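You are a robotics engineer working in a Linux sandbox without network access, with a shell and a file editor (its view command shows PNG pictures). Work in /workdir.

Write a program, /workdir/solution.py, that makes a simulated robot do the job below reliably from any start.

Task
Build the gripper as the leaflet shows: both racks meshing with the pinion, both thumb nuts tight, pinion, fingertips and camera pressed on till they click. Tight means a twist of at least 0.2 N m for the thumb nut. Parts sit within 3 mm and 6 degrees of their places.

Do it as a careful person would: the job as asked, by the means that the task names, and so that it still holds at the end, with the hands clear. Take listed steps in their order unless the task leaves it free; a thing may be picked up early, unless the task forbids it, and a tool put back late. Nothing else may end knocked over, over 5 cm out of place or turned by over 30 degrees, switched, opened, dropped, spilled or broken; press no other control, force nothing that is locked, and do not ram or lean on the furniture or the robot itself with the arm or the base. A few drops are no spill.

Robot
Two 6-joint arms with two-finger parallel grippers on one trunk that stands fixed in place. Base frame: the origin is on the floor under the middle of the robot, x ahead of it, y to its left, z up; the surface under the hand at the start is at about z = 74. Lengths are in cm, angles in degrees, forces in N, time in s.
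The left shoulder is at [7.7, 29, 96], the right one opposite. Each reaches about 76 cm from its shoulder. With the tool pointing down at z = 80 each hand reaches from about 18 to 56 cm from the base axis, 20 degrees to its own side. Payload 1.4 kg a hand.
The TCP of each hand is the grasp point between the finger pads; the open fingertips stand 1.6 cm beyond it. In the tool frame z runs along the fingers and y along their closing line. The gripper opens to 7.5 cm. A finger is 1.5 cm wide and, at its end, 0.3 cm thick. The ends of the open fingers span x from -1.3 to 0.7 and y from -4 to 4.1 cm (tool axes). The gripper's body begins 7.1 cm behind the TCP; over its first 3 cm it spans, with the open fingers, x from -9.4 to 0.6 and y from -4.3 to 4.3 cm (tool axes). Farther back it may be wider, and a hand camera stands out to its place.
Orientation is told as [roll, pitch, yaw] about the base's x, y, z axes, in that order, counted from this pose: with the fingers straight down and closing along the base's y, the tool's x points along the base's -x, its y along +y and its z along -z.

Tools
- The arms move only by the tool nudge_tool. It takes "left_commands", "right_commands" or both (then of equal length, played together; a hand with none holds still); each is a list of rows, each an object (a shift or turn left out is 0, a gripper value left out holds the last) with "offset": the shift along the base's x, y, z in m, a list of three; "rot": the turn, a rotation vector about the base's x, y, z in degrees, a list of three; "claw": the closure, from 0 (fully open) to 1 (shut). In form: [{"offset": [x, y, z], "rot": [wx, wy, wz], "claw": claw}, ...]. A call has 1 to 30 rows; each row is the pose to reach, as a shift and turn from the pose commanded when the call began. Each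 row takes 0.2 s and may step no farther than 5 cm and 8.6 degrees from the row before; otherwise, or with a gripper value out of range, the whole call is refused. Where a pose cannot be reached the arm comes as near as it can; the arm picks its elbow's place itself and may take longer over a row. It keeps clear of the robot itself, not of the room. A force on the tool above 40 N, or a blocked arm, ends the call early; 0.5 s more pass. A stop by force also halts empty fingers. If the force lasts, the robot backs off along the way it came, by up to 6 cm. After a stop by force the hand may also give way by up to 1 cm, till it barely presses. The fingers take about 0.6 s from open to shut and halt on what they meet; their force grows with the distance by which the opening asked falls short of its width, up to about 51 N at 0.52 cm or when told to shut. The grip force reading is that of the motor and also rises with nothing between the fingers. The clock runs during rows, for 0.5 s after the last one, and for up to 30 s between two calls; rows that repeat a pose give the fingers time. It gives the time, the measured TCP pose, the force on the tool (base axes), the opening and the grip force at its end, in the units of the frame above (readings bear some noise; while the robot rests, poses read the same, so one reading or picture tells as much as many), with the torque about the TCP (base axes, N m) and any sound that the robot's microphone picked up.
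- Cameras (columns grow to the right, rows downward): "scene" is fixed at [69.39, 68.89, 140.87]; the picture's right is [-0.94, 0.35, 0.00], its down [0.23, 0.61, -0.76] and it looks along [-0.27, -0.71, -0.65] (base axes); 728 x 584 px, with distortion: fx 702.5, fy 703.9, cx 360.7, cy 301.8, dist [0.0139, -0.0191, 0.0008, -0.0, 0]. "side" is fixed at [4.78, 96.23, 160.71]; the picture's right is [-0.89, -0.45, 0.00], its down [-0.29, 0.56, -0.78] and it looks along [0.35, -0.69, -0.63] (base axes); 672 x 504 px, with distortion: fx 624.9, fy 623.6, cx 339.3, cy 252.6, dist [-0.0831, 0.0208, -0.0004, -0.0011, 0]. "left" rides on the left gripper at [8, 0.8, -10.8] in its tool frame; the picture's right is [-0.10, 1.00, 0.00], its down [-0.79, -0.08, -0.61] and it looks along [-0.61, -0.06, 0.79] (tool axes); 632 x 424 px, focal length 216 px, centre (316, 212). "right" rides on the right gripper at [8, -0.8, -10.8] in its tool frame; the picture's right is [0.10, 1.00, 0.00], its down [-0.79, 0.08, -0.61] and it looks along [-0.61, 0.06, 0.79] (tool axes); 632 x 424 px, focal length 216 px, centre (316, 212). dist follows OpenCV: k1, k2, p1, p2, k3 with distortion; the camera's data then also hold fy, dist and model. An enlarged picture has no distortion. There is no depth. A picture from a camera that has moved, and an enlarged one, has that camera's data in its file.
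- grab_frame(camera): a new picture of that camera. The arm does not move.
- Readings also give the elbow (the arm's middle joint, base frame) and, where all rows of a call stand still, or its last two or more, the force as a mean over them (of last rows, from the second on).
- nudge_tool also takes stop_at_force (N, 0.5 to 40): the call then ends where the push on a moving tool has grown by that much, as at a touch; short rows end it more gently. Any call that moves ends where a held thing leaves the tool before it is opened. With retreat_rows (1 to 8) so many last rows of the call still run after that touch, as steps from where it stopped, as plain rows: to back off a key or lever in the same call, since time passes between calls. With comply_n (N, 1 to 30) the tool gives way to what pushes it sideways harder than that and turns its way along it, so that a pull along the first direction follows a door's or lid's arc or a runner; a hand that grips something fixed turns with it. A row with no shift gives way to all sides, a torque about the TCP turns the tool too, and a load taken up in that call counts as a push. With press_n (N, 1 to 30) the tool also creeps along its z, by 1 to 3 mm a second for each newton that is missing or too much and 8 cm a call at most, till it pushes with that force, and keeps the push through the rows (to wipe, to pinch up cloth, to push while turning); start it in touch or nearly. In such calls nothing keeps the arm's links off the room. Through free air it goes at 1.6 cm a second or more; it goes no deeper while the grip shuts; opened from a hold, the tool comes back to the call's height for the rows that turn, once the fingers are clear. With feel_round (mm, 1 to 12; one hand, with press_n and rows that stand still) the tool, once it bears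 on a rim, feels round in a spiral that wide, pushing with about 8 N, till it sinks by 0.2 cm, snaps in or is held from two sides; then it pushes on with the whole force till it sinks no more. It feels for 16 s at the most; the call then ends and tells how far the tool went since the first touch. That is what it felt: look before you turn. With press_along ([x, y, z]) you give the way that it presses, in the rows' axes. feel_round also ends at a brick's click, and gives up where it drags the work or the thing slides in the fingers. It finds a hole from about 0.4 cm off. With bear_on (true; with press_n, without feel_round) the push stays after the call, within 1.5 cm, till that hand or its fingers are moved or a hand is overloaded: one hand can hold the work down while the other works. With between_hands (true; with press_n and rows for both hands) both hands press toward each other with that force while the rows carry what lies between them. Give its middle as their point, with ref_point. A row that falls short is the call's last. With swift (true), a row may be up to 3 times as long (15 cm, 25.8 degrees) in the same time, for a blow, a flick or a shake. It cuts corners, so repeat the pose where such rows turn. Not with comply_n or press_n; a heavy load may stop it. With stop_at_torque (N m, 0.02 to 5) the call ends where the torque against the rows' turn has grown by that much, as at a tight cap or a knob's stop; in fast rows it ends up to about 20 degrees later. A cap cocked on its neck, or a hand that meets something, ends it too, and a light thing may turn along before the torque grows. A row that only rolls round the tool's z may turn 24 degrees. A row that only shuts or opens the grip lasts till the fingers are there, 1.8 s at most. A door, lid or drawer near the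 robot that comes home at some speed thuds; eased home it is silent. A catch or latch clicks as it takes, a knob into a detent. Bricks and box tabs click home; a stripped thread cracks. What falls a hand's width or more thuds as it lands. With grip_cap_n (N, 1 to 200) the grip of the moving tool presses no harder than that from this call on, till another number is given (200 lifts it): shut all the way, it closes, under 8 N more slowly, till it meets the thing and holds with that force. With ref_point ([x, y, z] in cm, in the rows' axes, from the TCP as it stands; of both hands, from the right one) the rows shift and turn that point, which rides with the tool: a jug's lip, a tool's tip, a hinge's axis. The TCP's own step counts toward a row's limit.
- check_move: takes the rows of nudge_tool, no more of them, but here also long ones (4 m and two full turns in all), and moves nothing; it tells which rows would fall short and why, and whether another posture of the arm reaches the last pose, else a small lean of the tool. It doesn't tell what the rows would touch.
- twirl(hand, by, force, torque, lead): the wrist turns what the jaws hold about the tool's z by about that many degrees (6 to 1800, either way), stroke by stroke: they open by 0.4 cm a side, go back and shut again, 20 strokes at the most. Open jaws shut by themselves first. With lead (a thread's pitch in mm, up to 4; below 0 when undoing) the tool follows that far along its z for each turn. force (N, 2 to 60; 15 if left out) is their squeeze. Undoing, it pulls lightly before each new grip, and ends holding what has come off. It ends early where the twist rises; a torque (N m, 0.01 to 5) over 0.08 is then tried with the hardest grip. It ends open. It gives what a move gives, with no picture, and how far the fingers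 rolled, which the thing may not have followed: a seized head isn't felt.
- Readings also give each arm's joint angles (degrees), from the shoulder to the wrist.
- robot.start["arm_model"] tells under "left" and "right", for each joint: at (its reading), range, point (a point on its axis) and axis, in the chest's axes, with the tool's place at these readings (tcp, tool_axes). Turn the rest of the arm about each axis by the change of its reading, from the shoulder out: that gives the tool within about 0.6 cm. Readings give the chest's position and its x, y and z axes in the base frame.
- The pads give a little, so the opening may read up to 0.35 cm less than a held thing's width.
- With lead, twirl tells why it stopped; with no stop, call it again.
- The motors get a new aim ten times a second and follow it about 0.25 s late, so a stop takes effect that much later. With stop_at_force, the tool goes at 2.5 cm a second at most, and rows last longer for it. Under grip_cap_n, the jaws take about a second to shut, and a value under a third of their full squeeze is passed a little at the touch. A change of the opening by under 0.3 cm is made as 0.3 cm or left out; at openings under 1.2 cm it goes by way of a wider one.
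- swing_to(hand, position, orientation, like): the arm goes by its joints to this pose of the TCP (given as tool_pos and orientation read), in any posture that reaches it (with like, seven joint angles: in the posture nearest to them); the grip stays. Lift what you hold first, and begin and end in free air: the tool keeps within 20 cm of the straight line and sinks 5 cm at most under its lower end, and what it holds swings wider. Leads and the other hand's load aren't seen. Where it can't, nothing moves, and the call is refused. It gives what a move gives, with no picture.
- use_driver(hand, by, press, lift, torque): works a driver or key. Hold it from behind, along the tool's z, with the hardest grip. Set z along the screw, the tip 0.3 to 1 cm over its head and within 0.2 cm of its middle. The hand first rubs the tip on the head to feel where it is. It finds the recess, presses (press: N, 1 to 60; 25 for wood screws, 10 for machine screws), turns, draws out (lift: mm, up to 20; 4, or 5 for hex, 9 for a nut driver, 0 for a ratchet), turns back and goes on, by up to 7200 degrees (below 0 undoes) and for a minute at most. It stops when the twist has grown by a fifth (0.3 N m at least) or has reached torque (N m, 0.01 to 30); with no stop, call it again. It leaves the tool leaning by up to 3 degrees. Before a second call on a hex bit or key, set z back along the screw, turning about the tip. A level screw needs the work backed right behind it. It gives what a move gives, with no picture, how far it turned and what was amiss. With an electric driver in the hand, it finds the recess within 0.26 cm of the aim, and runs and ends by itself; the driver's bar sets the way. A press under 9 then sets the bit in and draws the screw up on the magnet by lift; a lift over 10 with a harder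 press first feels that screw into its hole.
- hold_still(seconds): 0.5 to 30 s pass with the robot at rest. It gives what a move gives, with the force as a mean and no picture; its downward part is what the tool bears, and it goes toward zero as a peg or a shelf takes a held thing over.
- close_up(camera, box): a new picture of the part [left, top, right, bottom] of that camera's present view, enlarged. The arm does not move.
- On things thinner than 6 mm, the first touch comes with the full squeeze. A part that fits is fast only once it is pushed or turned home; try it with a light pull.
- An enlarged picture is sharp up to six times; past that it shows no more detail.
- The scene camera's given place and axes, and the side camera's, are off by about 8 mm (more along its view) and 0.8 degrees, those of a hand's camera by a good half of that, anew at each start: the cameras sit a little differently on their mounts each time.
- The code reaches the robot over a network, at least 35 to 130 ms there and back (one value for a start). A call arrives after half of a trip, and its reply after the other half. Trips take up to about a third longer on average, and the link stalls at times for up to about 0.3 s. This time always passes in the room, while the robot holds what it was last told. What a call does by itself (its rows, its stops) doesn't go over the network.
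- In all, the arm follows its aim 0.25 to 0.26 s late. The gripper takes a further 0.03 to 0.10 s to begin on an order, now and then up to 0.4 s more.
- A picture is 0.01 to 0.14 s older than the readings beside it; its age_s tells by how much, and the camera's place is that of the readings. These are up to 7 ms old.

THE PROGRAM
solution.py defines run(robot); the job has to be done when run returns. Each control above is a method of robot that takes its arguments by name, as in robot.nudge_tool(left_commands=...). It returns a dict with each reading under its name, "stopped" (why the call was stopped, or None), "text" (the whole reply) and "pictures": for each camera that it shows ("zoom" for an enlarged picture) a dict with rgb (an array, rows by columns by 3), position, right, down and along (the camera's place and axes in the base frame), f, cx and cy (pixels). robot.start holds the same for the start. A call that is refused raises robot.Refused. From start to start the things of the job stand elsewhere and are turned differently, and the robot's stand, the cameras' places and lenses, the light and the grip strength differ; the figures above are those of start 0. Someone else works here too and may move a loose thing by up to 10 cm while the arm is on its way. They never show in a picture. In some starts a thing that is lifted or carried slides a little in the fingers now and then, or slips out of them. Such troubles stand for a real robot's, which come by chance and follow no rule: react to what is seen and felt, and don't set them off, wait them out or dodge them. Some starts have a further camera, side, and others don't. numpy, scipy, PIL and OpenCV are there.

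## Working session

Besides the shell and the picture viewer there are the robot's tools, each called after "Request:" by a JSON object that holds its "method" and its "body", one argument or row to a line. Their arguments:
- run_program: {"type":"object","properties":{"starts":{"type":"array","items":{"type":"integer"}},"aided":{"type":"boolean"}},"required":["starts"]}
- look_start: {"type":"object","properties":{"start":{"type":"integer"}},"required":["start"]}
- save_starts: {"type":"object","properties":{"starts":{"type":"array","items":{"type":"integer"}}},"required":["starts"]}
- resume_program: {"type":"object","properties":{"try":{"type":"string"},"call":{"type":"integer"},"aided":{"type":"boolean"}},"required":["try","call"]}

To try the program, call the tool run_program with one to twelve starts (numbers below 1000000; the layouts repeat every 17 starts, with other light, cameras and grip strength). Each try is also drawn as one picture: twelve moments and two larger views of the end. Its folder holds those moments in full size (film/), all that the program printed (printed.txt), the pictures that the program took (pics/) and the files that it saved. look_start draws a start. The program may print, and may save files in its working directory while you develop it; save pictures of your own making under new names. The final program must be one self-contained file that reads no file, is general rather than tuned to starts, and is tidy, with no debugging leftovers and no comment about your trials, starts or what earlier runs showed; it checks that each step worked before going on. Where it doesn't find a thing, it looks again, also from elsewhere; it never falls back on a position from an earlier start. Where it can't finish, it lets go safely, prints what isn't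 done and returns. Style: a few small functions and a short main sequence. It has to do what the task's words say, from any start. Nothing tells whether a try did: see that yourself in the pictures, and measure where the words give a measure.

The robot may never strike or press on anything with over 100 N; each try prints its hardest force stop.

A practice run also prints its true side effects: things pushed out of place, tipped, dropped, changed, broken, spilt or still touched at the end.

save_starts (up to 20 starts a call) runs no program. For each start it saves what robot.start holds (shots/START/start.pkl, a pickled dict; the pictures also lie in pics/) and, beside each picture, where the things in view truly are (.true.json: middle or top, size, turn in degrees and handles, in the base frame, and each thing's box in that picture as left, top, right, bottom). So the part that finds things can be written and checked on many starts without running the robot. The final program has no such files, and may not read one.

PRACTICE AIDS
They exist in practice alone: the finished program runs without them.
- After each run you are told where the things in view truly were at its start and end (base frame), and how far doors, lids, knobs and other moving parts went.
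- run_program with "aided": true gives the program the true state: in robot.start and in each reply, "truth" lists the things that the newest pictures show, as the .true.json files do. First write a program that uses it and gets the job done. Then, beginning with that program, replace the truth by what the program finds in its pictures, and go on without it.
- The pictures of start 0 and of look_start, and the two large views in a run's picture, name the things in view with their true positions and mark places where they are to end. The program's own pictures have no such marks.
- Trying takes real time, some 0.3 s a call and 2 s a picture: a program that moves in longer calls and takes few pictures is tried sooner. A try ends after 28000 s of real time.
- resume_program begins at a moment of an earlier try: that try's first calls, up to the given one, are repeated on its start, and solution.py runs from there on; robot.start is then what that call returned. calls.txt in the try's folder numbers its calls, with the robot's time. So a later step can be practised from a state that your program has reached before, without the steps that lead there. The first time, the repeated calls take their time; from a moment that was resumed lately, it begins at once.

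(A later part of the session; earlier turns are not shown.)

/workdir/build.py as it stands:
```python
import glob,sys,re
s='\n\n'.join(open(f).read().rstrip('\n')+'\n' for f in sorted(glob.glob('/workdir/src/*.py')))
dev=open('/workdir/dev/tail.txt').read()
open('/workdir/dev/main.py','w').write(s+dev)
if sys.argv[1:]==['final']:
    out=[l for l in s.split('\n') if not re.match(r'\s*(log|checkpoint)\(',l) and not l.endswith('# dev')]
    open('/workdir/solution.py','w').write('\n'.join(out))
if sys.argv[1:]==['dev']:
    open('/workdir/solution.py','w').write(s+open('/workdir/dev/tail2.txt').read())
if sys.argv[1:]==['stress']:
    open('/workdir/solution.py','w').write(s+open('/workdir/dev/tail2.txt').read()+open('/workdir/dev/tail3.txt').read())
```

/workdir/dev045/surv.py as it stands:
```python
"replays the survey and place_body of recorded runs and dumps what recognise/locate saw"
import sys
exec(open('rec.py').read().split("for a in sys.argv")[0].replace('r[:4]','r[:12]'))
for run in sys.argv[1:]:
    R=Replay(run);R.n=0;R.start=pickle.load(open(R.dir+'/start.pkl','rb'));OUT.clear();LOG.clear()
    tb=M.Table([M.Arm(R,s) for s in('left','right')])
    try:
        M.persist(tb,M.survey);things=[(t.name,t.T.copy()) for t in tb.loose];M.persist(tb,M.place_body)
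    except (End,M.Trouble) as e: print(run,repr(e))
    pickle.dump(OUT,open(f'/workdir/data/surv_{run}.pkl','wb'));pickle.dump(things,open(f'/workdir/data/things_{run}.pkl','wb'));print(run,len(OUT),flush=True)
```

Request:
{"method": "run_program", "body": {
  "starts": [78,79,80,81,82,83,84,85,86,87,88,89]
}}

```text
start 78: the program ran to its end; ended at 2183 s after 1581 calls; force stops 0; side effects: none; picture: runs/046_start78/film.png
truly, at the start (base frame, cm): gripper body middle [32.2, 25.4, 77.8], turned -71.0 degrees; servo middle [50.3, 50.8, 76.2], turned -139.0 degrees; ball bearing middle [22.8, 31.1, 75.5], turned -110.0 degrees; cover plate middle [40.3, 3.6, 75.7], turned 6.0 degrees; gear rack middle [28.6, 49.4, 76.4], turned 83.0 degrees; black spacer middle [24.1, 57.7, 75.1], turned -144.0 degrees; gripper finger middle [57.6, 2.6, 77.0], turned -30.0 degrees; gear rack middle [48.4, 31.2, 76.4], turned 40.0 degrees; black spacer middle [17.6, 16.0, 75.1], turned -112.0 degrees; gripper finger middle [29.5, 4.5, 77.0], turned 173.0 degrees; brass pinion middle [22.4, 11.6, 74.9], turned 79.0 degrees; thumb nut middle [38.7, 14.8, 74.6], turned 175.0 degrees; rubber fingertip middle [20.3, -1.3, 74.7], turned 109.0 degrees; thumb nut middle [55.1, -2.6, 74.6], turned 112.0 degrees; rubber fingertip middle [24.5, -4.1, 74.7], turned -149.0 degrees; wrist camera middle [46.1, 41.3, 74.8], turned 98.0 degrees
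truly, at the end (base frame, cm): gripper body middle [34.5, -10.3, 77.8], turned 16.0 degrees; servo middle [35.2, -9.1, 76.7], turned 16.0 degrees; ball bearing middle [34.2, -9.4, 79.7], turned 17.0 degrees; cover plate middle [34.2, -9.4, 79.8], turned 17.0 degrees; gear rack middle [33.3, -7.9, 79.1], turned 17.0 degrees; black spacer middle [29.2, -10.9, 78.3], turned -1.0 degrees; gripper finger middle [31.8, -9.3, 83.2], turned 17.0 degrees; gear rack middle [35.0, -10.9, 79.1], turned -164.0 degrees; black spacer middle [39.2, -7.9, 78.3], turned 17.0 degrees; gripper finger middle [36.5, -9.6, 83.2], turned -164.0 degrees; brass pinion middle [34.2, -9.4, 79.3], turned 17.0 degrees; thumb nut middle [29.2, -10.9, 80.8], turned -28.0 degrees; rubber fingertip middle [32.0, -10.1, 85.4], turned 17.0 degrees; thumb nut middle [39.2, -7.9, 80.8], turned 68.0 degrees; rubber fingertip middle [36.3, -8.8, 85.4], turned 16.0 degrees; wrist camera middle [35.4, -13.2, 77.4], turned -163.0 degrees
built 15 calls 1581 t 2183.1

start 79: the program ran to its end; ended at 3738 s after 3600 calls; force stops 0; side effects: grip pinion is still touched; picture: runs/046_start79/film.png
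truly, at the start (base frame, cm): gripper body middle [60.9, 4.2, 77.8], turned 1.0 degrees; servo middle [67.4, -5.6, 76.2], turned -29.0 degrees; ball bearing middle [50.0, 13.0, 75.5], turned -61.0 degrees; cover plate middle [52.6, -15.1, 75.7], turned 35.0 degrees; gear rack middle [35.8, 13.9, 76.4], turned 40.0 degrees; black spacer middle [50.0, 17.9, 75.1], turned 148.0 degrees; gripper finger middle [40.7, -35.9, 77.0], turned -144.0 degrees; gear rack middle [52.0, 30.3, 76.4], turned 16.0 degrees; black spacer middle [36.7, 26.6, 75.1], turned 67.0 degrees; gripper finger middle [67.4, -24.3, 77.0], turned -116.0 degrees; brass pinion middle [45.4, 7.3, 74.9], turned 170.0 degrees; thumb nut middle [62.9, -41.4, 74.6], turned 105.0 degrees; rubber fingertip middle [45.0, -28.4, 74.7], turned -149.0 degrees; thumb nut middle [32.3, -15.3, 74.6], turned 88.0 degrees; rubber fingertip middle [48.3, 2.4, 74.7], turned -108.0 degrees; wrist camera middle [40.4, -9.9, 74.8], turned -3.0 degrees
truly, at the end (base frame, cm): gripper body middle [36.5, -23.7, 77.8], turned -140.0 degrees; servo middle [36.3, -25.1, 76.7], turned 40.0 degrees; ball bearing middle [50.0, 13.0, 75.5], turned -61.0 degrees; cover plate middle [52.6, -15.1, 75.7], turned 35.0 degrees; gear rack middle [35.8, 13.9, 76.4], turned 40.0 degrees; black spacer middle [50.0, 17.9, 75.1], turned 148.0 degrees; gripper finger middle [40.7, -35.9, 77.0], turned -144.0 degrees; gear rack middle [52.0, 30.3, 76.4], turned 16.0 degrees; black spacer middle [36.7, 26.6, 75.1], turned 67.0 degrees; gripper finger middle [67.4, -24.3, 77.0], turned -116.0 degrees; brass pinion middle [37.1, -24.6, 80.0], turned 85.0 degrees; thumb nut middle [62.9, -41.4, 74.6], turned 105.0 degrees; rubber fingertip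 middle [45.0, -28.4, 74.7], turned -149.0 degrees; thumb nut middle [32.4, -15.2, 74.6], turned 86.0 degrees; rubber fingertip middle [47.0, 3.4, 74.7], turned -101.0 degrees; wrist camera middle [40.4, -9.9, 74.8], turned -3.0 degrees
Not done, since dev abort: pinion, bearing, rack, rack, spacer, spacer, cover, nut, nut, finger, finger, tip, tip, camera
built 1 calls 3602 t 3738.0

start 80: the program ran to its end; ended at 2308 s after 1626 calls; force stops 0; side effects: none; picture: runs/046_start80/film.png
truly, at the start (base frame, cm): gripper body middle [47.0, 14.3, 77.8], turned -103.0 degrees; servo middle [50.1, 2.9, 76.2], turned 3.0 degrees; ball bearing middle [51.3, 26.4, 75.5], turned -129.0 degrees; cover plate middle [43.2, -4.7, 75.7], turned 15.0 degrees; gear rack middle [63.5, 27.2, 76.4], turned -146.0 degrees; black spacer middle [45.6, 26.7, 75.1], turned -96.0 degrees; gripper finger middle [60.4, -16.2, 77.0], turned -115.0 degrees; gear rack middle [52.7, 41.1, 76.4], turned 88.0 degrees; black spacer middle [64.3, 38.0, 75.1], turned -102.0 degrees; gripper finger middle [57.0, 9.1, 77.0], turned 75.0 degrees; brass pinion middle [34.8, 35.4, 74.9], turned -8.0 degrees; thumb nut middle [54.3, -4.9, 74.6], turned -159.0 degrees; rubber fingertip middle [29.7, -14.6, 74.7], turned 62.0 degrees; thumb nut middle [38.1, 19.7, 74.6], turned -83.0 degrees; rubber fingertip middle [61.9, -24.5, 74.7], turned -132.0 degrees; wrist camera middle [29.1, 16.7, 74.8], turned 65.0 degrees
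truly, at the end (base frame, cm): gripper body middle [46.6, 14.6, 77.8], turned -102.0 degrees; servo middle [47.2, 13.4, 76.7], turned -102.0 degrees; ball bearing middle [47.4, 14.4, 79.7], turned 143.0 degrees; cover plate middle [47.5, 14.5, 79.8], turned -102.0 degrees; gear rack middle [45.7, 14.3, 79.1], turned 78.0 degrees; black spacer middle [46.4, 9.4, 78.3], turned 163.0 degrees; gripper finger middle [48.7, 16.3, 83.2], turned -102.0 degrees; gear rack middle [49.2, 14.4, 79.1], turned -102.0 degrees; black spacer middle [48.5, 19.5, 78.3], turned -47.0 degrees; gripper finger middle [46.1, 12.3, 83.2], turned 78.0 degrees; brass pinion middle [47.4, 14.4, 79.3], turned -12.0 degrees; thumb nut middle [48.6, 19.5, 80.8], turned -142.0 degrees; rubber fingertip middle [47.0, 12.2, 85.4], turned -102.0 degrees; thumb nut middle [46.4, 9.3, 80.8], turned -94.0 degrees; rubber fingertip middle [47.8, 16.5, 85.4], turned 79.0 degrees; wrist camera middle [43.6, 15.2, 77.4], turned 78.0 degrees
built 15 calls 1626 t 2308.3

start 81: the program ran to its end; ended at 2170 s after 1465 calls; force stops 0; side effects: none; picture: runs/046_start81/film.png
truly, at the start (base frame, cm): gripper body middle [53.5, 33.5, 77.8], turned 110.0 degrees; servo middle [25.5, 25.1, 76.2], turned 70.0 degrees; ball bearing middle [39.8, 21.7, 75.5], turned -77.0 degrees; cover plate middle [47.8, -6.3, 75.7], turned -31.0 degrees; gear rack middle [46.3, 15.4, 76.4], turned -87.0 degrees; black spacer middle [27.5, 40.2, 75.1], turned 74.0 degrees; gripper finger middle [44.5, -21.6, 77.0], turned -172.0 degrees; gear rack middle [31.3, 29.6, 76.4], turned -94.0 degrees; black spacer middle [34.8, 16.1, 75.1], turned -83.0 degrees; gripper finger middle [36.5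, -27.0, 77.0], turned 78.0 degrees; brass pinion middle [48.5, 3.6, 74.9], turned 6.0 degrees; thumb nut middle [31.4, 3.9, 74.6], turned -174.0 degrees; rubber fingertip middle [29.2, -23.2, 74.7], turned 151.0 degrees; thumb nut middle [36.1, 8.0, 74.6], turned 99.0 degrees; rubber fingertip middle [25.6, -9.1, 74.7], turned -152.0 degrees; wrist camera middle [22.0, 4.2, 74.8], turned 40.0 degrees
truly, at the end (base frame, cm): gripper body middle [35.9, -33.5, 77.8], turned -1.0 degrees; servo middle [36.9, -32.6, 76.7], turned -1.0 degrees; ball bearing middle [35.9, -32.6, 79.7], turned -80.0 degrees; cover plate middle [35.9, -32.5, 79.8], turned -1.0 degrees; gear rack middle [36.2, -34.3, 79.1], turned 179.0 degrees; black spacer middle [30.7, -32.5, 78.3], turned -77.0 degrees; gripper finger middle [33.6, -31.7, 83.2], turned -1.0 degrees; gear rack middle [35.5, -30.9, 79.1], turned -1.0 degrees; black spacer middle [41.1, -32.7, 78.3], turned 8.0 degrees; gripper finger middle [38.0, -33.5, 83.2], turned 179.0 degrees; brass pinion middle [35.9, -32.6, 79.3], turned 21.0 degrees; thumb nut middle [41.1, -32.7, 80.8], turned -153.0 degrees; rubber fingertip middle [38.0, -32.6, 85.4], turned -1.0 degrees; thumb nut middle [30.7, -32.5, 80.8], turned 3.0 degrees; rubber fingertip middle [33.6, -32.6, 85.4], turned -1.0 degrees; wrist camera middle [35.8, -36.5, 77.4], turned -179.0 degrees
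built 15 calls 1465 t 2169.6

start 82: the program ran to its end; ended at 2393 s after 1731 calls; force stops 0; side effects: none; picture: runs/046_start82/film.png
truly, at the start (base frame, cm): gripper body middle [49.6, 21.1, 77.8], turned -97.0 degrees; servo middle [62.0, 17.7, 76.2], turned 172.0 degrees; ball bearing middle [33.5, 28.4, 75.5], turned -87.0 degrees; cover plate middle [48.7, 8.9, 75.7], turned -1.0 degrees; gear rack middle [58.5, 39.6, 76.4], turned -168.0 degrees; black spacer middle [47.3, 52.2, 75.1], turned 34.0 degrees; gripper finger middle [67.8, -8.8, 77.0], turned 169.0 degrees; gear rack middle [36.3, 43.5, 76.4], turned 22.0 degrees; black spacer middle [36.5, 34.2, 75.1], turned 104.0 degrees; gripper finger middle [55.8, -2.8, 77.0], turned -23.0 degrees; brass pinion middle [41.3, 23.5, 74.9], turned -145.0 degrees; thumb nut middle [32.2, 15.4, 74.6], turned -11.0 degrees; rubber fingertip middle [62.9, 1.7, 74.7], turned -107.0 degrees; thumb nut middle [59.7, 27.3, 74.6], turned -57.0 degrees; rubber fingertip middle [43.6, -15.6, 74.7], turned -32.0 degrees; wrist camera middle [43.1, 47.9, 74.8], turned 57.0 degrees
truly, at the end (base frame, cm): gripper body middle [37.8, -1.1, 77.8], turned 138.0 degrees; servo middle [36.4, -1.2, 76.7], turned 139.0 degrees; ball bearing middle [37.2, -1.8, 79.7], turned 120.0 degrees; cover plate middle [37.2, -1.8, 79.8], turned -42.0 degrees; gear rack middle [36.4, -3.4, 79.1], turned 138.0 degrees; black spacer middle [41.1, -5.3, 78.3], turned 158.0 degrees; gripper finger middle [38.3, -4.0, 83.2], turned 138.0 degrees; gear rack middle [38.0, -0.2, 79.1], turned -41.0 degrees; black spacer middle [33.3, 1.6, 78.3], turned -39.0 degrees; gripper finger middle [36.0,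 0.3, 83.2], turned -43.0 degrees; brass pinion middle [37.2, -1.8, 79.3], turned -176.0 degrees; thumb nut middle [33.3, 1.6, 80.8], turned 174.0 degrees; rubber fingertip middle [38.9, -3.4, 85.4], turned -42.0 degrees; thumb nut middle [41.1, -5.3, 80.8], turned -129.0 degrees; rubber fingertip middle [35.5, -0.3, 85.4], turned -42.0 degrees; wrist camera middle [39.8, 1.1, 77.4], turned -42.0 degrees
built 15 calls 1731 t 2392.5

start 83: the program ran to its end; ended at 2147 s after 1565 calls; force stops 0; side effects: none; picture: runs/046_start83/film.png
truly, at the start (base frame, cm): gripper body middle [56.9, 15.0, 77.8], turned 0.0 degrees; servo middle [59.2, 23.8, 76.2], turned -37.0 degrees; ball bearing middle [37.8, 31.1, 75.5], turned -107.0 degrees; cover plate middle [62.1, 3.2, 75.7], turned 14.0 degrees; gear rack middle [34.5, 25.0, 76.4], turned -172.0 degrees; black spacer middle [66.2, 30.2, 75.1], turned -98.0 degrees; gripper finger middle [57.5, -21.2, 77.0], turned 57.0 degrees; gear rack middle [47.8, 25.5, 76.4], turned 27.0 degrees; black spacer middle [35.8, 36.2, 75.1], turned -138.0 degrees; gripper finger middle [56.2, -8.3, 77.0], turned 98.0 degrees; brass pinion middle [32.8, 6.3, 74.9], turned 44.0 degrees; thumb nut middle [38.4, 13.3, 74.6], turned 24.0 degrees; rubber fingertip middle [43.1, 0.6, 74.7], turned 102.0 degrees; thumb nut middle [48.2, -9.7, 74.6], turned 166.0 degrees; rubber fingertip middle [49.7, -18.3, 74.7], turned 95.0 degrees; wrist camera middle [44.1, 36.3, 74.8], turned 74.0 degrees
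truly, at the end (base frame, cm): gripper body middle [34.9, -9.7, 77.8], turned 41.0 degrees; servo middle [35.0, -8.3, 76.7], turned 41.0 degrees; ball bearing middle [34.2, -9.0, 79.7], turned -48.0 degrees; cover plate middle [34.2, -9.0, 79.8], turned 41.0 degrees; gear rack middle [35.6, -10.1, 79.1], turned -139.0 degrees; black spacer middle [30.3, -12.4, 78.3], turned -179.0 degrees; gripper finger middle [31.9, -9.8, 83.2], turned 41.0 degrees; gear rack middle [32.7, -8.0, 79.1], turned 41.0 degrees; black spacer middle [38.1, -5.6, 78.3], turned 170.0 degrees; gripper finger middle [36.3, -8.2, 83.2], turned -138.0 degrees; brass pinion middle [34.2, -9.0, 79.3], turned 132.0 degrees; thumb nut middle [30.3, -12.4, 80.8], turned 122.0 degrees; rubber fingertip middle [35.8, -7.6, 85.4], turned -138.0 degrees; thumb nut middle [38.2, -5.5, 80.8], turned 121.0 degrees; rubber fingertip middle [32.4, -10.5, 85.4], turned -138.0 degrees; wrist camera middle [36.8, -11.9, 77.4], turned -137.0 degrees
built 15 calls 1565 t 2147.2

start 84: the program ran to its end; ended at 2289 s after 1595 calls; force stops 0; side effects: none; picture: runs/046_start84/film.png
truly, at the start (base frame, cm): gripper body middle [39.9, 4.9, 77.8], turned 7.0 degrees; servo middle [52.8, 12.6, 76.2], turned -10.0 degrees; ball bearing middle [21.1, 10.5, 75.5], turned -73.0 degrees; cover plate middle [43.7, -9.4, 75.7], turned -13.0 degrees; gear rack middle [32.1, 29.3, 76.4], turned -52.0 degrees; black spacer middle [48.8, 27.4, 75.1], turned 114.0 degrees; gripper finger middle [37.0, -39.6, 77.0], turned 16.0 degrees; gear rack middle [41.5, 15.8, 76.4], turned -122.0 degrees; black spacer middle [58.3, 35.4, 75.1], turned 132.0 degrees; gripper finger middle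 [27.6, -4.8, 77.0], turned 115.0 degrees; brass pinion middle [53.2, 6.2, 74.9], turned -73.0 degrees; thumb nut middle [21.5, 16.1, 74.6], turned -28.0 degrees; rubber fingertip middle [28.9, 14.6, 74.7], turned 94.0 degrees; thumb nut middle [34.2, 13.4, 74.6], turned 71.0 degrees; rubber fingertip middle [48.1, -30.7, 74.7], turned 129.0 degrees; wrist camera middle [42.0, 23.7, 74.8], turned -105.0 degrees
truly, at the end (base frame, cm): gripper body middle [32.2, -19.3, 77.8], turned -22.0 degrees; servo middle [33.4, -18.8, 76.7], turned -22.0 degrees; ball bearing middle [32.5, -18.5, 79.7], turned -154.0 degrees; cover plate middle [32.5, -18.5, 79.8], turned -22.0 degrees; gear rack middle [32.7, -16.7, 79.1], turned -22.0 degrees; black spacer middle [37.3, -20.4, 78.3], turned 90.0 degrees; gripper finger middle [30.7, -16.9, 83.2], turned -23.0 degrees; gear rack middle [32.1, -20.2, 79.1], turned 158.0 degrees; black spacer middle [27.7, -16.4, 78.3], turned 18.0 degrees; gripper finger middle [34.1, -20.1, 83.2], turned 160.0 degrees; brass pinion middle [32.5, -18.5, 79.3], turned 45.0 degrees; thumb nut middle [27.7, -16.5, 80.8], turned -89.0 degrees; rubber fingertip middle [30.3, -17.7, 85.4], turned 157.0 degrees; thumb nut middle [37.3, -20.4, 80.8], turned 164.0 degrees; rubber fingertip middle [34.3, -19.3, 85.4], turned -20.0 degrees; wrist camera middle [31.0, -22.1, 77.4], turned 158.0 degrees
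built 15 calls 1595 t 2289.0

start 85: the program ran to its end; ended at 2349 s after 1527 calls; force stops 0; side effects: none; picture: runs/046_start85/film.png
truly, at the start (base frame, cm): gripper body middle [48.7, 13.7, 77.8], turned -6.0 degrees; servo middle [28.4, 26.9, 76.2], turned 175.0 degrees; ball bearing middle [43.9, 23.8, 75.5], turned -61.0 degrees; cover plate middle [42.3, -5.3, 75.7], turned 12.0 degrees; gear rack middle [62.2, 8.8, 76.4], turned 173.0 degrees; black spacer middle [62.6, 23.7, 75.1], turned 83.0 degrees; gripper finger middle [44.4, -17.9, 77.0], turned 67.0 degrees; gear rack middle [38.5, 37.7, 76.4], turned 85.0 degrees; black spacer middle [48.1, 28.9, 75.1], turned -94.0 degrees; gripper finger middle [56.6, -5.5, 77.0], turned 88.0 degrees; brass pinion middle [32.0, 0.2, 74.9], turned -159.0 degrees; thumb nut middle [34.0, 10.2, 74.6], turned -147.0 degrees; rubber fingertip middle [37.3, -14.3, 74.7], turned -119.0 degrees; thumb nut middle [63.0, -6.6, 74.6], turned 66.0 degrees; rubber fingertip middle [47.9, -31.1, 74.7], turned -46.0 degrees; wrist camera middle [38.3, 20.7, 74.8], turned 76.0 degrees
truly, at the end (base frame, cm): gripper body middle [35.4, -24.7, 77.8], turned -20.0 degrees; servo middle [36.7, -24.2, 76.7], turned -20.0 degrees; ball bearing middle [35.7, -23.8, 79.7], turned -53.0 degrees; cover plate middle [35.7, -23.8, 79.8], turned -20.0 degrees; gear rack middle [35.4, -25.6, 79.1], turned 160.0 degrees; black spacer middle [40.6, -25.5, 78.3], turned -87.0 degrees; gripper finger middle [37.3, -25.4, 83.2], turned 161.0 degrees; gear rack middle [35.9, -22.0, 79.1], turned -19.0 degrees; black spacer middle [30.8, -22.1, 78.3], turned 110.0 degrees; gripper finger middle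 [33.8, -22.3, 83.2], turned -21.0 degrees; brass pinion middle [35.7, -23.8, 79.3], turned -155.0 degrees; thumb nut middle [30.9, -22.1, 80.8], turned 158.0 degrees; rubber fingertip middle [37.6, -24.6, 85.4], turned -19.0 degrees; thumb nut middle [40.6, -25.6, 80.8], turned 69.0 degrees; rubber fingertip middle [33.5, -23.1, 85.4], turned -21.0 degrees; wrist camera middle [34.4, -27.5, 77.4], turned 163.0 degrees
built 15 calls 1527 t 2349.2

start 86: the program ran to its end; ended at 2061 s after 1464 calls; force stops 0; side effects: none; picture: runs/046_start86/film.png
truly, at the start (base frame, cm): gripper body middle [42.8, 17.0, 77.8], turned -23.0 degrees; servo middle [57.5, 26.6, 76.2], turned -172.0 degrees; ball bearing middle [39.0, 35.4, 75.5], turned -63.0 degrees; cover plate middle [44.3, 2.2, 75.7], turned 10.0 degrees; gear rack middle [52.0, 33.6, 76.4], turned -144.0 degrees; black spacer middle [31.4, 4.0, 75.1], turned -82.0 degrees; gripper finger middle [50.6, -13.6, 77.0], turned -89.0 degrees; gear rack middle [27.7, 25.5, 76.4], turned -65.0 degrees; black spacer middle [53.9, 45.4, 75.1], turned -179.0 degrees; gripper finger middle [56.6, 11.3, 77.0], turned -57.0 degrees; brass pinion middle [49.5, 42.4, 74.9], turned -126.0 degrees; thumb nut middle [51.6, -8.4, 74.6], turned 66.0 degrees; rubber fingertip middle [40.1, -6.1, 74.7], turned -31.0 degrees; thumb nut middle [32.1, 18.8, 74.6], turned 87.0 degrees; rubber fingertip middle [62.5, -4.7, 74.7], turned -56.0 degrees; wrist camera middle [58.5, 35.1, 74.8], turned 56.0 degrees
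truly, at the end (base frame, cm): gripper body middle [41.2, 19.5, 77.8], turned -32.0 degrees; servo middle [42.6, 19.8, 76.7], turned -32.0 degrees; ball bearing middle [41.7, 20.4, 79.7], turned -106.0 degrees; cover plate middle [41.7, 20.4, 79.8], turned -32.0 degrees; gear rack middle [42.3, 22.0, 79.1], turned -32.0 degrees; black spacer middle [46.1, 17.6, 78.3], turned -112.0 degrees; gripper finger middle [40.2, 22.2, 83.2], turned -33.0 degrees; gear rack middle [41.0, 18.7, 79.1], turned 147.0 degrees; black spacer middle [37.3, 23.2, 78.3], turned -58.0 degrees; gripper finger middle [43.0, 18.5, 83.2], turned 147.0 degrees; brass pinion middle [41.7, 20.4, 79.3], turned -77.0 degrees; thumb nut middle [37.3, 23.1, 80.8], turned 160.0 degrees; rubber fingertip middle [43.5, 19.2, 85.4], turned -33.0 degrees; thumb nut middle [46.1, 17.5, 80.8], turned 159.0 degrees; rubber fingertip middle [39.8, 21.5, 85.4], turned -33.0 degrees; wrist camera middle [39.6, 17.0, 77.4], turned 149.0 degrees
built 15 calls 1464 t 2060.8

start 87: the program ran to its end; ended at 2281 s after 1615 calls; force stops 0; side effects: none; picture: runs/046_start87/film.png
truly, at the start (base frame, cm): gripper body middle [42.4, 6.4, 77.8], turned 95.0 degrees; servo middle [19.2, 18.3, 76.2], turned -134.0 degrees; ball bearing middle [31.4, 20.1, 75.5], turned -87.0 degrees; cover plate middle [37.6, -13.4, 75.7], turned 21.0 degrees; gear rack middle [37.7, 26.6, 76.4], turned -72.0 degrees; black spacer middle [22.4, -8.3, 75.1], turned -41.0 degrees; gripper finger middle [28.2, 4.6, 77.0], turned -169.0 degrees; gear rack middle [27.2, 15.8, 76.4], turned -179.0 degrees; black spacer middle [44.2, 32.2, 75.1], turned -70.0 degrees; gripper finger middle [35.1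, -30.2, 77.0], turned 83.0 degrees; brass pinion middle [37.1, 16.9, 74.9], turned 140.0 degrees; thumb nut middle [22.5, 8.3, 74.6], turned 122.0 degrees; rubber fingertip middle [51.4, -12.7, 74.7], turned -119.0 degrees; thumb nut middle [28.3, -1.3, 74.6], turned -4.0 degrees; rubber fingertip middle [17.6, -4.4, 74.7], turned -50.0 degrees; wrist camera middle [50.6, -4.8, 74.8], turned -73.0 degrees
truly, at the end (base frame, cm): gripper body middle [38.2, 6.9, 77.8], turned -129.0 degrees; servo middle [38.2, 5.5, 76.7], turned -129.0 degrees; ball bearing middle [38.8, 6.3, 79.7], turned 142.0 degrees; cover plate middle [38.9, 6.3, 79.8], turned 51.0 degrees; gear rack middle [40.4, 5.5, 79.1], turned -129.0 degrees; black spacer middle [35.6, 2.3, 78.3], turned -168.0 degrees; gripper finger middle [36.7, 5.1, 83.2], turned 51.0 degrees; gear rack middle [37.2, 7.0, 79.1], turned 51.0 degrees; black spacer middle [42.1, 10.3, 78.3], turned -19.0 degrees; gripper finger middle [40.9, 7.6, 83.2], turned -129.0 degrees; brass pinion middle [38.8, 6.3, 79.3], turned 142.0 degrees; thumb nut middle [42.2, 10.3, 80.8], turned -120.0 degrees; rubber fingertip middle [40.2, 8.1, 85.4], turned -129.0 degrees; thumb nut middle [35.6, 2.2, 80.8], turned -39.0 degrees; rubber fingertip middle [37.4, 4.6, 85.4], turned 52.0 degrees; wrist camera middle [35.8, 8.8, 77.4], turned -129.0 degrees
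built 15 calls 1615 t 2280.8

start 88: the program ran to its end; ended at 2350 s after 1571 calls; force stops 0; side effects: none; picture: runs/046_start88/film.png
truly, at the start (base frame, cm): gripper body middle [29.1, -3.1, 77.8], turned -94.0 degrees; servo middle [23.4, 22.1, 76.2], turned -11.0 degrees; ball bearing middle [37.3, 13.3, 75.5], turned -68.0 degrees; cover plate middle [42.1, -6.7, 75.7], turned 34.0 degrees; gear rack middle [42.4, 21.3, 76.4], turned -175.0 degrees; black spacer middle [56.1, 12.2, 75.1], turned 57.0 degrees; gripper finger middle [56.9, -6.6, 77.0], turned -38.0 degrees; gear rack middle [46.6, 4.9, 76.4], turned -59.0 degrees; black spacer middle [39.8, 7.1, 75.1], turned -128.0 degrees; gripper finger middle [23.3, -21.5, 77.0], turned -14.0 degrees; brass pinion middle [21.3, 4.4, 74.9], turned -50.0 degrees; thumb nut middle [35.4, -23.9, 74.6], turned -3.0 degrees; rubber fingertip middle [55.6, -21.0, 74.7], turned -36.0 degrees; thumb nut middle [22.5, 14.2, 74.6], turned -106.0 degrees; rubber fingertip middle [35.6, -16.3, 74.7], turned -98.0 degrees; wrist camera middle [35.2, 18.9, 74.8], turned 2.0 degrees
truly, at the end (base frame, cm): gripper body middle [34.4, 28.3, 77.8], turned 164.0 degrees; servo middle [33.1, 27.6, 76.7], turned 164.0 degrees; ball bearing middle [34.1, 27.4, 79.7], turned 165.0 degrees; cover plate middle [34.1, 27.4, 79.8], turned -16.0 degrees; gear rack middle [34.1, 29.1, 79.1], turned -16.0 degrees; black spacer middle [39.1, 25.9, 78.3], turned 39.0 degrees; gripper finger middle [32.1, 28.8, 83.2], turned -17.0 degrees; gear rack middle [33.9, 25.6, 79.1], turned 164.0 degrees; black spacer middle [29.1, 28.8, 78.3], turned 109.0 degrees; gripper finger middle [35.8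, 25.9, 83.2], turned 164.0 degrees; brass pinion middle [34.1, 27.3, 79.3], turned -84.0 degrees; thumb nut middle [39.1, 25.9, 80.8], turned -38.0 degrees; rubber fingertip middle [36.1, 26.7, 85.4], turned -16.0 degrees; thumb nut middle [29.1, 28.8, 80.8], turned -167.0 degrees; rubber fingertip middle [31.9, 28.0, 85.4], turned 163.0 degrees; wrist camera middle [35.2, 31.2, 77.4], turned -17.0 degrees
built 15 calls 1571 t 2349.7

start 89: the program ran to its end; ended at 2066 s after 1502 calls; force stops 0; side effects: none; picture: runs/046_start89/film.png
truly, at the start (base frame, cm): gripper body middle [41.0, 16.3, 77.8], turned 5.0 degrees; servo middle [46.1, 36.2, 76.2], turned -102.0 degrees; ball bearing middle [33.5, 28.0, 75.5], turned -115.0 degrees; cover plate middle [48.5, -5.4, 75.7], turned -29.0 degrees; gear rack middle [58.9, 11.4, 76.4], turned -71.0 degrees; black spacer middle [58.6, 18.8, 75.1], turned 150.0 degrees; gripper finger middle [29.0, 20.8, 77.0], turned -106.0 degrees; gear rack middle [45.3, 28.5, 76.4], turned -71.0 degrees; black spacer middle [49.6, 43.8, 75.1], turned 62.0 degrees; gripper finger middle [42.1, -18.9, 77.0], turned 40.0 degrees; brass pinion middle [64.0, 23.9, 74.9], turned 134.0 degrees; thumb nut middle [38.0, 8.4, 74.6], turned -108.0 degrees; rubber fingertip middle [52.7, -15.6, 74.7], turned 125.0 degrees; thumb nut middle [61.3, 0.5, 74.6], turned 75.0 degrees; rubber fingertip middle [64.0, -13.7, 74.7], turned -177.0 degrees; wrist camera middle [34.7, -0.6, 74.8], turned 37.0 degrees
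truly, at the end (base frame, cm): gripper body middle [39.1, 20.0, 77.8], turned -18.0 degrees; servo middle [40.3, 20.6, 76.7], turned -18.0 degrees; ball bearing middle [39.4, 20.9, 79.7], turned -130.0 degrees; cover plate middle [39.3, 21.0, 79.8], turned -17.0 degrees; gear rack middle [39.4, 22.8, 79.1], turned -17.0 degrees; black spacer middle [44.3, 19.4, 78.3], turned 121.0 degrees; gripper finger middle [41.1, 19.5, 83.2], turned 163.0 degrees; gear rack middle [39.1, 19.2, 79.1], turned 162.0 degrees; black spacer middle [34.4, 22.5, 78.3], turned -87.0 degrees; gripper finger middle [37.4, 22.5, 83.2], turned -18.0 degrees; brass pinion middle [39.3, 20.9, 79.3], turned 163.0 degrees; thumb nut middle [44.3, 19.4, 80.8], turned -20.0 degrees; rubber fingertip middle [41.3, 20.3, 85.4], turned 163.0 degrees; thumb nut middle [34.4, 22.5, 80.8], turned 139.0 degrees; rubber fingertip middle [37.2, 21.7, 85.4], turned 162.0 degrees; wrist camera middle [38.2, 17.2, 77.4], turned 162.0 degrees
built 15 calls 1502 t 2065.7
```

```bash
cd /workdir && cp -r src src_046 && rm -rf dev046 && mkdir dev046 && python3 build.py && cp dev/main.py dev046/ && cp dev045/rec.py dev045/surv.py dev045/stuck.py dev046/; python3 dev/st2.py 046; grep -n "TROUBLE" runs/046_*/log.txt | cut -c1-220
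```

```text
046_start78 ser1 pin1 bea1 rac1 rac1 spa1 spa1 cov1 nut1 nut1 fin1 fin1/2 tip1/3 tip1/3 cam2/2
046_start79 
    !servo0: left stopped: held thing left tool call 165
    ser1/3 
    !pinion7: pinion does not go home call 518
    !pinion7: pinion does not go home call 933
    !pinion7: pinion does not go home call 1320
    !pinion7: pinion does not go home call 1805
    !pinion7: pinion does not go home call 2040
    !pinion7: pinion does not go home call 2422
    !pinion7: pinion does not go home call 2829
    !pinion7: pinion does not go home call 3100
    !pinion7: pinion does not go home call 3388
    !pinion5: dev abort call 3601
   
046_start80 ser1 pin1 bea1 rac1 rac1 spa2 spa1 cov1 nut1 nut1/2 fin1 fin1/2 tip1/3 tip1/2 cam1/3
046_start81 ser1/2 pin1 bea1/2 rac1/2 rac1/2 spa1 spa1/2 cov1 nut1 nut1 fin1/2 fin1 tip1/3 tip1/3 cam1
046_start82 ser1 pin1 bea1 rac1 rac1/2 spa1 spa1 cov1 nut1 nut1 fin1/2 fin1/2 tip1/3 tip1/3 cam1/2
046_start83 ser1 pin1 bea1 rac1 rac1 
    !spacer0: spacer is not where it was call 437
    spa1/2 spa1 cov1 nut1 nut1 fin1 fin1 tip1/3 tip1/3 cam1/2
046_start84 ser1/2 pin1/2 bea1 rac1/2 rac1 spa1/2 spa1 cov1 nut1 nut1 fin1 fin1 tip1/3 tip1/3 cam2/2
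046_start85 
    !body0: left stopped: held thing left tool call 105
    ser1/2 pin1 bea1/2 rac1/2 rac1/2 spa1/2 spa1/2 cov1 
    !nut0: right stopped: held thing left tool call 636
    nut1/4 nut1 fin1 fin1/2 tip1/2 tip1/3 cam1/2
046_start86 ser1/2 pin1 bea1 rac1 rac1 spa1 spa1 cov1 nut1 nut1/2 fin1/2 fin1/2 tip1/3 tip1/2 cam1/2
046_start87 ser1 pin1 bea1 rac1 rac2 spa1 spa1 cov1 nut1 nut1 fin1 fin1 tip1/3 tip1/2 cam1/2
046_start88 ser1/2 pin1 bea1 rac1 rac1 spa1 spa1 cov1 nut1 nut1/2 fin1/2 fin1/2 tip1/2 tip1/2 cam1/2
046_start89 ser1 pin1 bea1 rac1 rac1/2 spa1 spa1 cov1 nut1 nut1/2 fin1 fin1/2 tip1/3 tip1/3 cam1/2
runs/046_start79/log.txt:58:TROUBLE the left arm was stopped: stopped in row 9 (left hand): the held thing left the tool; the commanded pose is now the measured one call 165 t 379.0
runs/046_start79/log.txt:369:TROUBLE the pinion does not go home call 518 t 722.9
runs/046_start79/log.txt:649:TROUBLE the pinion does not go home call 933 t 1097.7
runs/046_start79/log.txt:924:TROUBLE the pinion does not go home call 1320 t 1449.6
runs/046_start79/log.txt:1261:TROUBLE the pinion does not go home call 1805 t 1884.2
runs/046_start79/log.txt:1449:TROUBLE the pinion does not go home call 2040 t 2131.1
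runs/046_start79/log.txt:1753:TROUBLE the pinion does not go home call 2422 t 2503.4
runs/046_start79/log.txt:2055:TROUBLE the pinion does not go home call 2829 t 2895.8
runs/046_start79/log.txt:2293:TROUBLE the pinion does not go home call 3100 t 3187.0
runs/046_start79/log.txt:2540:TROUBLE the pinion does not go home call 3388 t 3495.0
runs/046_start79/log.txt:2691:TROUBLE dev abort call 3601 t 3738.0
runs/046_start83/log.txt:294:TROUBLE the spacer is not where it was call 437 t 604.5
runs/046_start85/log.txt:40:TROUBLE the left arm was stopped: stopped in row 14 (left hand): the held thing left the tool; the commanded pose is now the measured one call 105 t 246.1
runs/046_start85/log.txt:396:TROUBLE the right arm was stopped: stopped in row 6 (right hand): the held thing left the tool; the commanded pose is now the measured one call 636 t 1044.6
```

```bash
cd /workdir && wc -l runs/046_start79/log.txt && grep -n "" runs/046_start79/log.txt | cut -c1-200 | sed -n 1,170p
```

```text
2691 runs/046_start79/log.txt
1:calibrate right 0.83 [28.9 -3.7 4.4 2.4 0.4 1.7]
2:calibrate right 0.81 [-3.9 -4.7 -5.2 -1.0 0.7 0.4]
3:calibrate right 0.86 [0.7 1.2 1.0 0.1 -0.0 -0.1]
4:calibrate right 0.82 [1.3 0.3 0.2 0.2 -0.1 0.3]
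5:calibrate right 0.8 [-2.3 5.8 -1.7 0.6 0.5 -0.0]
6:calibrate right 0.85 [1.4 3.0 0.6 0.5 -0.1 0.1]
7:calibrate right 0.83 [-2.1 2.1 1.9 0.5 0.1 -0.2]
8:calibrate right 0.82 [-2.1 3.2 -1.9 0.3 0.5 0.1]
9:calibrate left 0.87 [0.8 7.9 -3.2 2.6 -1.5 -2.5]
10:calibrate left 0.87 [-0.7 -0.7 0.8 -0.4 0.1 -0.3]
11:calibrate left 0.87 [-1.2 -1.7 -0.5 -0.0 0.1 -0.1]
12:calibrate left 0.85 [-0.3 -0.9 2.7 -0.2 0.0 -0.1]
13:calibrate left 0.88 [0.9 1.3 -0.1 0.1 -0.2 0.4]
14:calibrate left 0.87 [-2.5 -0.8 -0.3 0.0 0.1 -0.2]
15:calibrate left 0.85 [1.4 -0.7 3.3 -0.3 -0.2 -0.1]
16:calibrate left 0.87 [-3.3 -1.5 -0.6 -0.2 0.3 -0.2]
17:identify [ 40.8 -37.   74.8] 3.86 [('finger', 12.7), ('finger', 12.7)]
18:identify [ 62.8 -42.2  74.8] 2.96 [('nut', 5.2), ('nut', 5.2)]
19:identify [ 44.8 -29.1  74.8] 2.66 [('tip', 4.5), ('tip', 4.5)]
20:identify [ 45.  -29.1  74.5] 2.66 [('tip', 4.9), ('tip', 4.9)]
21:identify [ 67.4 -25.1  74.8] 4.17 [('finger', 11.1), ('finger', 11.1)]
22:identify [ 32.  -15.8  74.8] 2.85 [('nut', 5.3), ('nut', 5.3)]
23:identify [ 40.7 -10.3  74.8] 3.16 [('camera', 8.1), ('camera', 8.1)]
24:identify [67.5 -6.3 74.8] 4.12 [('servo', 7.4), ('servo', 7.3)]
25:identify [67.8 -6.6 75.9] 4.12 [('servo', 9.4), ('servo', 9.3)]
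26:identify [48.5  1.8 74.8] 2.89 [('tip', 5.9), ('tip', 5.9)]
27:identify [48.7  1.7 74.8] 2.89 [('tip', 6.2), ('tip', 6.2)]
28:identify [64.2  4.6 74.8] 9 [('body', 22.3), ('body', 16.7)]
29:identify [72.   8.8 74.8] 2.25 [('cover', 5.2), ('rack', 1.0)]
30:identify [72.   8.8 74.8] 2.25 [('rack', 0.8), ('rack', 0.6)]
31:identify [45.5  6.9 74.8] 2.85 [('pinion', 4.9), ('pinion', 4.9)]
32:identify [50.2 12.4 74.8] 3.17 [('bearing', 6.2), ('nut', 1.9)]
33:identify [35.6 13.5 74.8] 5.11 [('rack', 14.4), ('rack', 14.4)]
34:identify [50.1 17.2 74.8] 2.38 [('spacer', 3.2)]
35:identify [36.7 26.1 74.8] 2.13 [('spacer', 3.4)]
36:identify [52.2 30.  74.8] 5.34 [('rack', 16.0), ('rack', 6.0)]
37:== body left 2 w 5.8 at [61.  3. 78.] lean 30 30
38:pick 0.81 61.44 [-0.6 1.6 -1.4 0.0 -0.0 0.1]
39:pick 0.8 54.8 [0.0 -0.8 0.1 0.1 -0.1 -0.1]
40:settled [1.5 0.5 -2.6 0.0 -0.2 0.3]
41:held 0 0.78 0.78 [-0.0 -0.1 -0.2 0.1 -0.0 0.2] gap -0.02
42:held 0 0.84 0.84 [0.1 0.0 -0.0 -0.0 -0.1 -0.0] gap -0.02
43:put [-1.5 9.1 -1.7 2.2 -0.1 0.1]
44:== body right 1 w 5.8 at [36.  1. 78.] lean 0 0
45:pick 0.66 47.91 [2.7 4.2 1.7 -0.2 0.4 0.2]
46:pick 0.66 46.22 [-0.3 0.1 0.3 0.1 0.3 -0.0]
47:settled [1.5 0.3 -0.2 0.1 -0.1 -0.2]
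48:held 0 0.64 0.64 [-0.1 0.0 -0.2 -0.0 -0.7 -0.0] gap -0.01
49:held 0 0.62 0.62 [-0.0 -0.0 0.0 -0.0 0.0 0.0] gap -0.01
50:put [-8.9 -0.7 -0.9 0.0 1.6 -0.2]
51:STEP 1 call 148 t 346.6 cpu 33
52:== servo left 2 w 2.0 at [68. -6. 76.] lean 61 60
53:pick 0.61 7.69 [-2.1 0.6 -1.8 -0.9 0.6 2.1]
54:pick 0.63 7.11 [-0.5 -0.8 0.2 -0.2 0.7 -0.4]
55:settled [0.8 -0.0 -1.7 -0.2 0.1 -0.3]
56:held 0 0.72 0.72 [-1.7 -0.7 0.4 0.1 -2.6 -1.4] gap -0.1
57:#164 stopped: stopped in row 9 (left hand): the held thing left the tool; the commanded pose is now the measured one heard: None
58:TROUBLE the left arm was stopped: stopped in row 9 (left hand): the held thing left the tool; the commanded pose is now the measured one call 165 t 379.0
59:identify [49.7 -1.  74.8] 5.18 [('servo', 7.0), ('servo', 3.4)]
60:== servo left 2 w 5.4 at [49. -1. 75.] lean 38 -40
61:pick 0.58 9.46 [1.3 -1.4 -2.4 0.1 -0.3 0.1]
62:pick 0.55 9.28 [-0.7 -0.8 0.1 0.1 -0.2 0.1]
63:settled [-0.2 -1.4 -1.2 0.0 -0.1 -0.1]
64:held 0 0.61 0.61 [0.1 -0.6 -0.6 0.9 -0.8 0.9] gap -0.1
65:held 0 0.57 0.57 [-0.4 0.0 0.5 -0.1 -0.2 -0.1] gap -0.1
66:put [0.9 0.6 -0.9 -0.0 -0.0 0.1]
67:== servo right 1 w 2.0 at [34. -9. 76.] lean 0 0
68:pick 0.5 7.84 [2.5 5.1 -2.1 0.3 0.0 0.5]
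69:pick 0.6 8.48 [-0.0 0.1 0.3 0.3 -0.1 0.1]
70:settled [1.3 -0.5 0.2 0.3 -0.0 -0.1]
71:held 0 0.53 0.53 [-0.0 0.1 -0.6 -0.4 -0.1 -0.3] gap -0.1
72:held 0 0.53 0.53 [0.0 0.0 -0.1 0.0 -0.1 -0.1] gap -0.1
73:body 0.68 [-1.4 -0.6 -1.0 -0.2 0.1 -0.1]
74:helper 285 70 13 -5.33 -5.83
75:body 0.7 [0.1 0.2 -0.1 0.1 0.1 0.0]
76:side 0.85 [4.9 -1.1 2.1 -0.2 -0.1 0.7]
77:held 1 0.55 0.55 [0.8 -0.2 -0.7 0.3 0.4 0.1] gap -0.1
78:line_up 0 beside 1.78 tilt 4.22 gap 2.22
79:body 0.68 [0.3 -0.2 0.2 0.0 -0.0 -0.1]
80:side 0.8 [4.5 -0.8 1.9 -0.2 -0.0 0.7]
81:held 1 0.55 0.55 [-0.1 0.1 0.2 -0.1 0.0 -0.2] gap -0.1
82:line_up 1 beside 0.18 tilt 1.27 gap 0.41
83:body 0.71 [-0.2 1.0 0.1 0.0 -0.0 0.2]
84:side 0.81 [4.4 -1.8 1.6 -0.2 0.0 0.5]
85:held 1 0.54 0.54 [-0.2 0.3 -0.0 -0.2 -0.2 -0.2] gap -0.1
86:line_up 2 beside 0.06 tilt 0.94 gap 0.4
87:body 0.68 [-0.1 -0.0 -0.0 0.0 0.0 0.1]
88:side 0.8 [4.4 -1.8 1.5 -0.2 -0.0 0.5]
89:held 1 0.56 0.56 [0.0 -0.1 0.0 0.0 0.0 0.1] gap -0.1
90:line_up 3 beside 0.02 tilt 0.78 gap 0.39
91:body 0.67 [-1.1 -0.2 -0.0 -0.1 0.2 -0.0]
92:side 0.8 [5.4 -1.6 1.5 -0.1 -0.2 0.5]
93:held 1 0.61 0.61 [0.3 -0.5 0.2 0.2 0.4 0.5] gap -0.1
94:sink [-0.1 -0.4 19.5 -0.7 1.3 -0.6]
95:body 0.68 [1.3 0.3 -0.0 0.2 -0.1 -0.1]
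96:side 0.81 [4.1 -1.9 1.4 -0.2 -0.1 0.5]
97:held 1 0.55 0.55 [0.1 -0.2 0.1 0.1 0.2 0.2] gap -0.1
98:sink [-0.3 -0.5 -0.8 -0.6 0.2 -0.1]
99:body 0.57 [-0.2 -0.9 0.1 -0.2 -0.1 -0.1]
100:side 0.64 [4.1 -0.9 1.3 -0.1 -0.1 0.6]
101:refit servo 2 0.56 [0.3 -0.0 -1.0 0.1 -0.1 0.1]
102:refit servo 1 0.51 [1.1 -0.4 -1.1 -0.5 -1.7 0.3]
103:refit servo 2 0.34 [-0.2 -0.0 -0.1 0.0 0.1 0.1]
104:TRUE call 254 t 511.7
105:STEP 2 call 254 t 511.7 cpu 42
106:== pinion right 1 w 2.7 at [46.  7. 75.] lean 20 20
107:pick 0.74 6.43 [0.6 1.6 1.2 0.2 0.1 -0.1]
108:pick 0.75 6.16 [0.2 -0.6 0.2 0.2 0.0 -0.0]
109:settled [1.9 -0.7 -2.9 -0.0 -0.2 -0.3]
110:held 0 0.8 0.8 [-0.1 0.1 -0.2 -0.3 -0.1 -0.3] gap -0.15
111:held 0 0.74 0.74 [-0.1 -0.0 0.1 0.1 0.1 0.1] gap -0.15
112:body 0.63 [0.7 0.4 -0.5 0.1 -0.0 -0.0]
113:helper 240 70 13 -3.55 -4.03
114:body 0.62 [0.2 0.1 -0.0 -0.0 -0.1 0.0]
115:side 0.63 [1.6 -1.2 1.1 0.0 0.0 0.3]
116:held 1 0.7 0.7 [0.9 -0.1 -1.2 0.1 0.2 -0.0] gap -0.15
117:refit servo 2 0.44 [-0.3 -0.5 -0.3 0.0 0.0 0.8]
118:line_up 0 beside 2.04 tilt 5.95 gap 2.31
119:body 0.64 [0.1 -0.1 0.2 0.1 0.0 0.0]
120:side 0.74 [1.1 -1.2 0.8 -0.1 0.0 0.3]
121:held 1 0.74 0.74 [0.0 -0.0 -0.0 0.0 0.2 0.1] gap -0.15
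122:refit servo 2 0.51 [0.1 -0.1 -0.1 -0.0 0.0 0.2]
123:line_up 1 beside 0.24 tilt 1.78 gap 0.37
124:body 0.65 [0.1 1.4 0.1 -0.0 -0.1 0.2]
125:side 0.74 [0.7 -2.8 0.8 -0.0 0.1 0.1]
126:held 1 0.74 0.74 [0.0 0.0 -0.0 0.0 0.0 0.0] gap -0.15
127:refit servo 2 0.57 [-0.0 -0.0 -0.1 -0.0 0.0 -0.1]
128:line_up 2 beside 0.16 tilt 1.69 gap 0.4
129:body 0.65 [-0.4 -0.4 0.0 -0.0 0.0 -0.0]
130:side 0.74 [0.5 -2.8 0.8 0.1 0.1 0.1]
131:held 1 0.75 0.75 [0.0 -0.0 -0.0 0.1 0.1 0.0] gap -0.15
132:refit servo 2 0.57 [0.0 0.0 -0.1 -0.0 0.0 -0.1]
133:line_up 3 beside 0.04 tilt 1.53 gap 0.4
134:body 0.67 [0.1 -0.2 -0.1 0.0 0.0 -0.1]
135:side 0.76 [0.3 -2.6 0.9 0.0 0.1 0.1]
136:held 1 0.76 0.76 [-0.1 -0.0 0.1 -0.0 -0.1 0.0] gap -0.15
137:refit servo 2 0.56 [-0.0 -0.1 -0.1 0.0 -0.0 0.2]
138:sink [-2.9 -0.5 -0.2 -1.0 2.0 -0.2]
139:press 19 [3.9 0.7 0. ] [-2.7, -0.4, 16.7] 
140:body 0.66 [0.2 0.1 0.0 -0.0 0.0 0.1]
141:side 0.72 [0.0 -2.7 0.9 0.1 0.0 0.1]
142:held 1 0.78 0.78 [0.0 0.0 -0.0 -0.1 0.0 -0.1] gap -0.15
143:refit servo 2 0.53 [0.1 0.3 -0.1 -0.1 0.0 -0.2]
144:sink [3.5 0.9 -1.6 -0.8 0.9 0.1]
145:press 25 [-3.9 -1.   0. ] [-0.3, -0.7, 28.0] 
146:body 0.66 [-0.3 -0.5 -0.4 -0.1 0.1 -0.1]
147:side 0.73 [0.1 -2.4 1.3 0.2 -0.0 0.1]
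148:held 1 0.78 0.78 [-0.0 -0.0 -0.1 0.1 -0.2 0.1] gap -0.15
149:refit servo 2 0.5 [-0.0 0.0 -0.1 -0.0 0.0 -0.1]
150:sink [3.4 0.8 -1.7 -0.8 0.5 0.0]
151:press 30 [-3.9 -0.9  0. ] [0.6, 0.7, 29.8] 
152:body 0.65 [-0.1 -0.3 -0.1 -0.0 0.0 0.0]
153:side 0.75 [0.1 -2.1 1.4 0.2 -0.1 0.1]
154:held 1 0.35 0.78 [-1.6 0.0 -4.5 -0.2 -0.0 -0.1] gap -0.15
155:refit servo 2 0.51 [-0.1 0.0 -0.1 -0.0 0.0 0.0]
156:sink [3.4 0.8 -1.6 -0.7 0.5 0.1]
157:line_up 0 beside 0.76 tilt 0.97 gap -0.58
158:body 0.65 [0.6 0.0 0.4 0.2 -0.1 -0.1]
159:side 0.76 [-0.8 -2.4 0.9 0.0 0.1 0.1]
160:held 1 0.75 0.75 [0.1 -0.0 -0.1 0.0 0.0 0.0] gap -0.15
161:refit servo 2 0.6 [0.3 0.1 -0.0 -0.1 0.1 -0.1]
162:line_up 1 beside 0.31 tilt 1.74 gap 0.37
163:body 0.69 [-0.1 -0.3 -0.1 -0.0 0.0 -0.1]
164:side 0.75 [-0.9 -2.2 1.0 0.0 0.0 0.2]
165:held 1 0.74 0.74 [0.0 -0.0 -0.0 0.1 0.0 0.0] gap -0.15
166:refit servo 2 0.59 [0.0 0.0 -0.0 -0.1 -0.0 -0.1]
167:line_up 2 beside 0.02 tilt 1.42 gap 0.4
168:body 0.7 [-0.2 0.2 -0.2 -0.1 0.0 0.0]
169:side 0.74 [-0.8 -2.5 1.2 0.1 -0.0 0.2]
170:held 1 0.77 0.77 [-0.0 0.0 0.0 -0.1 0.0 -0.0] gap -0.15
```

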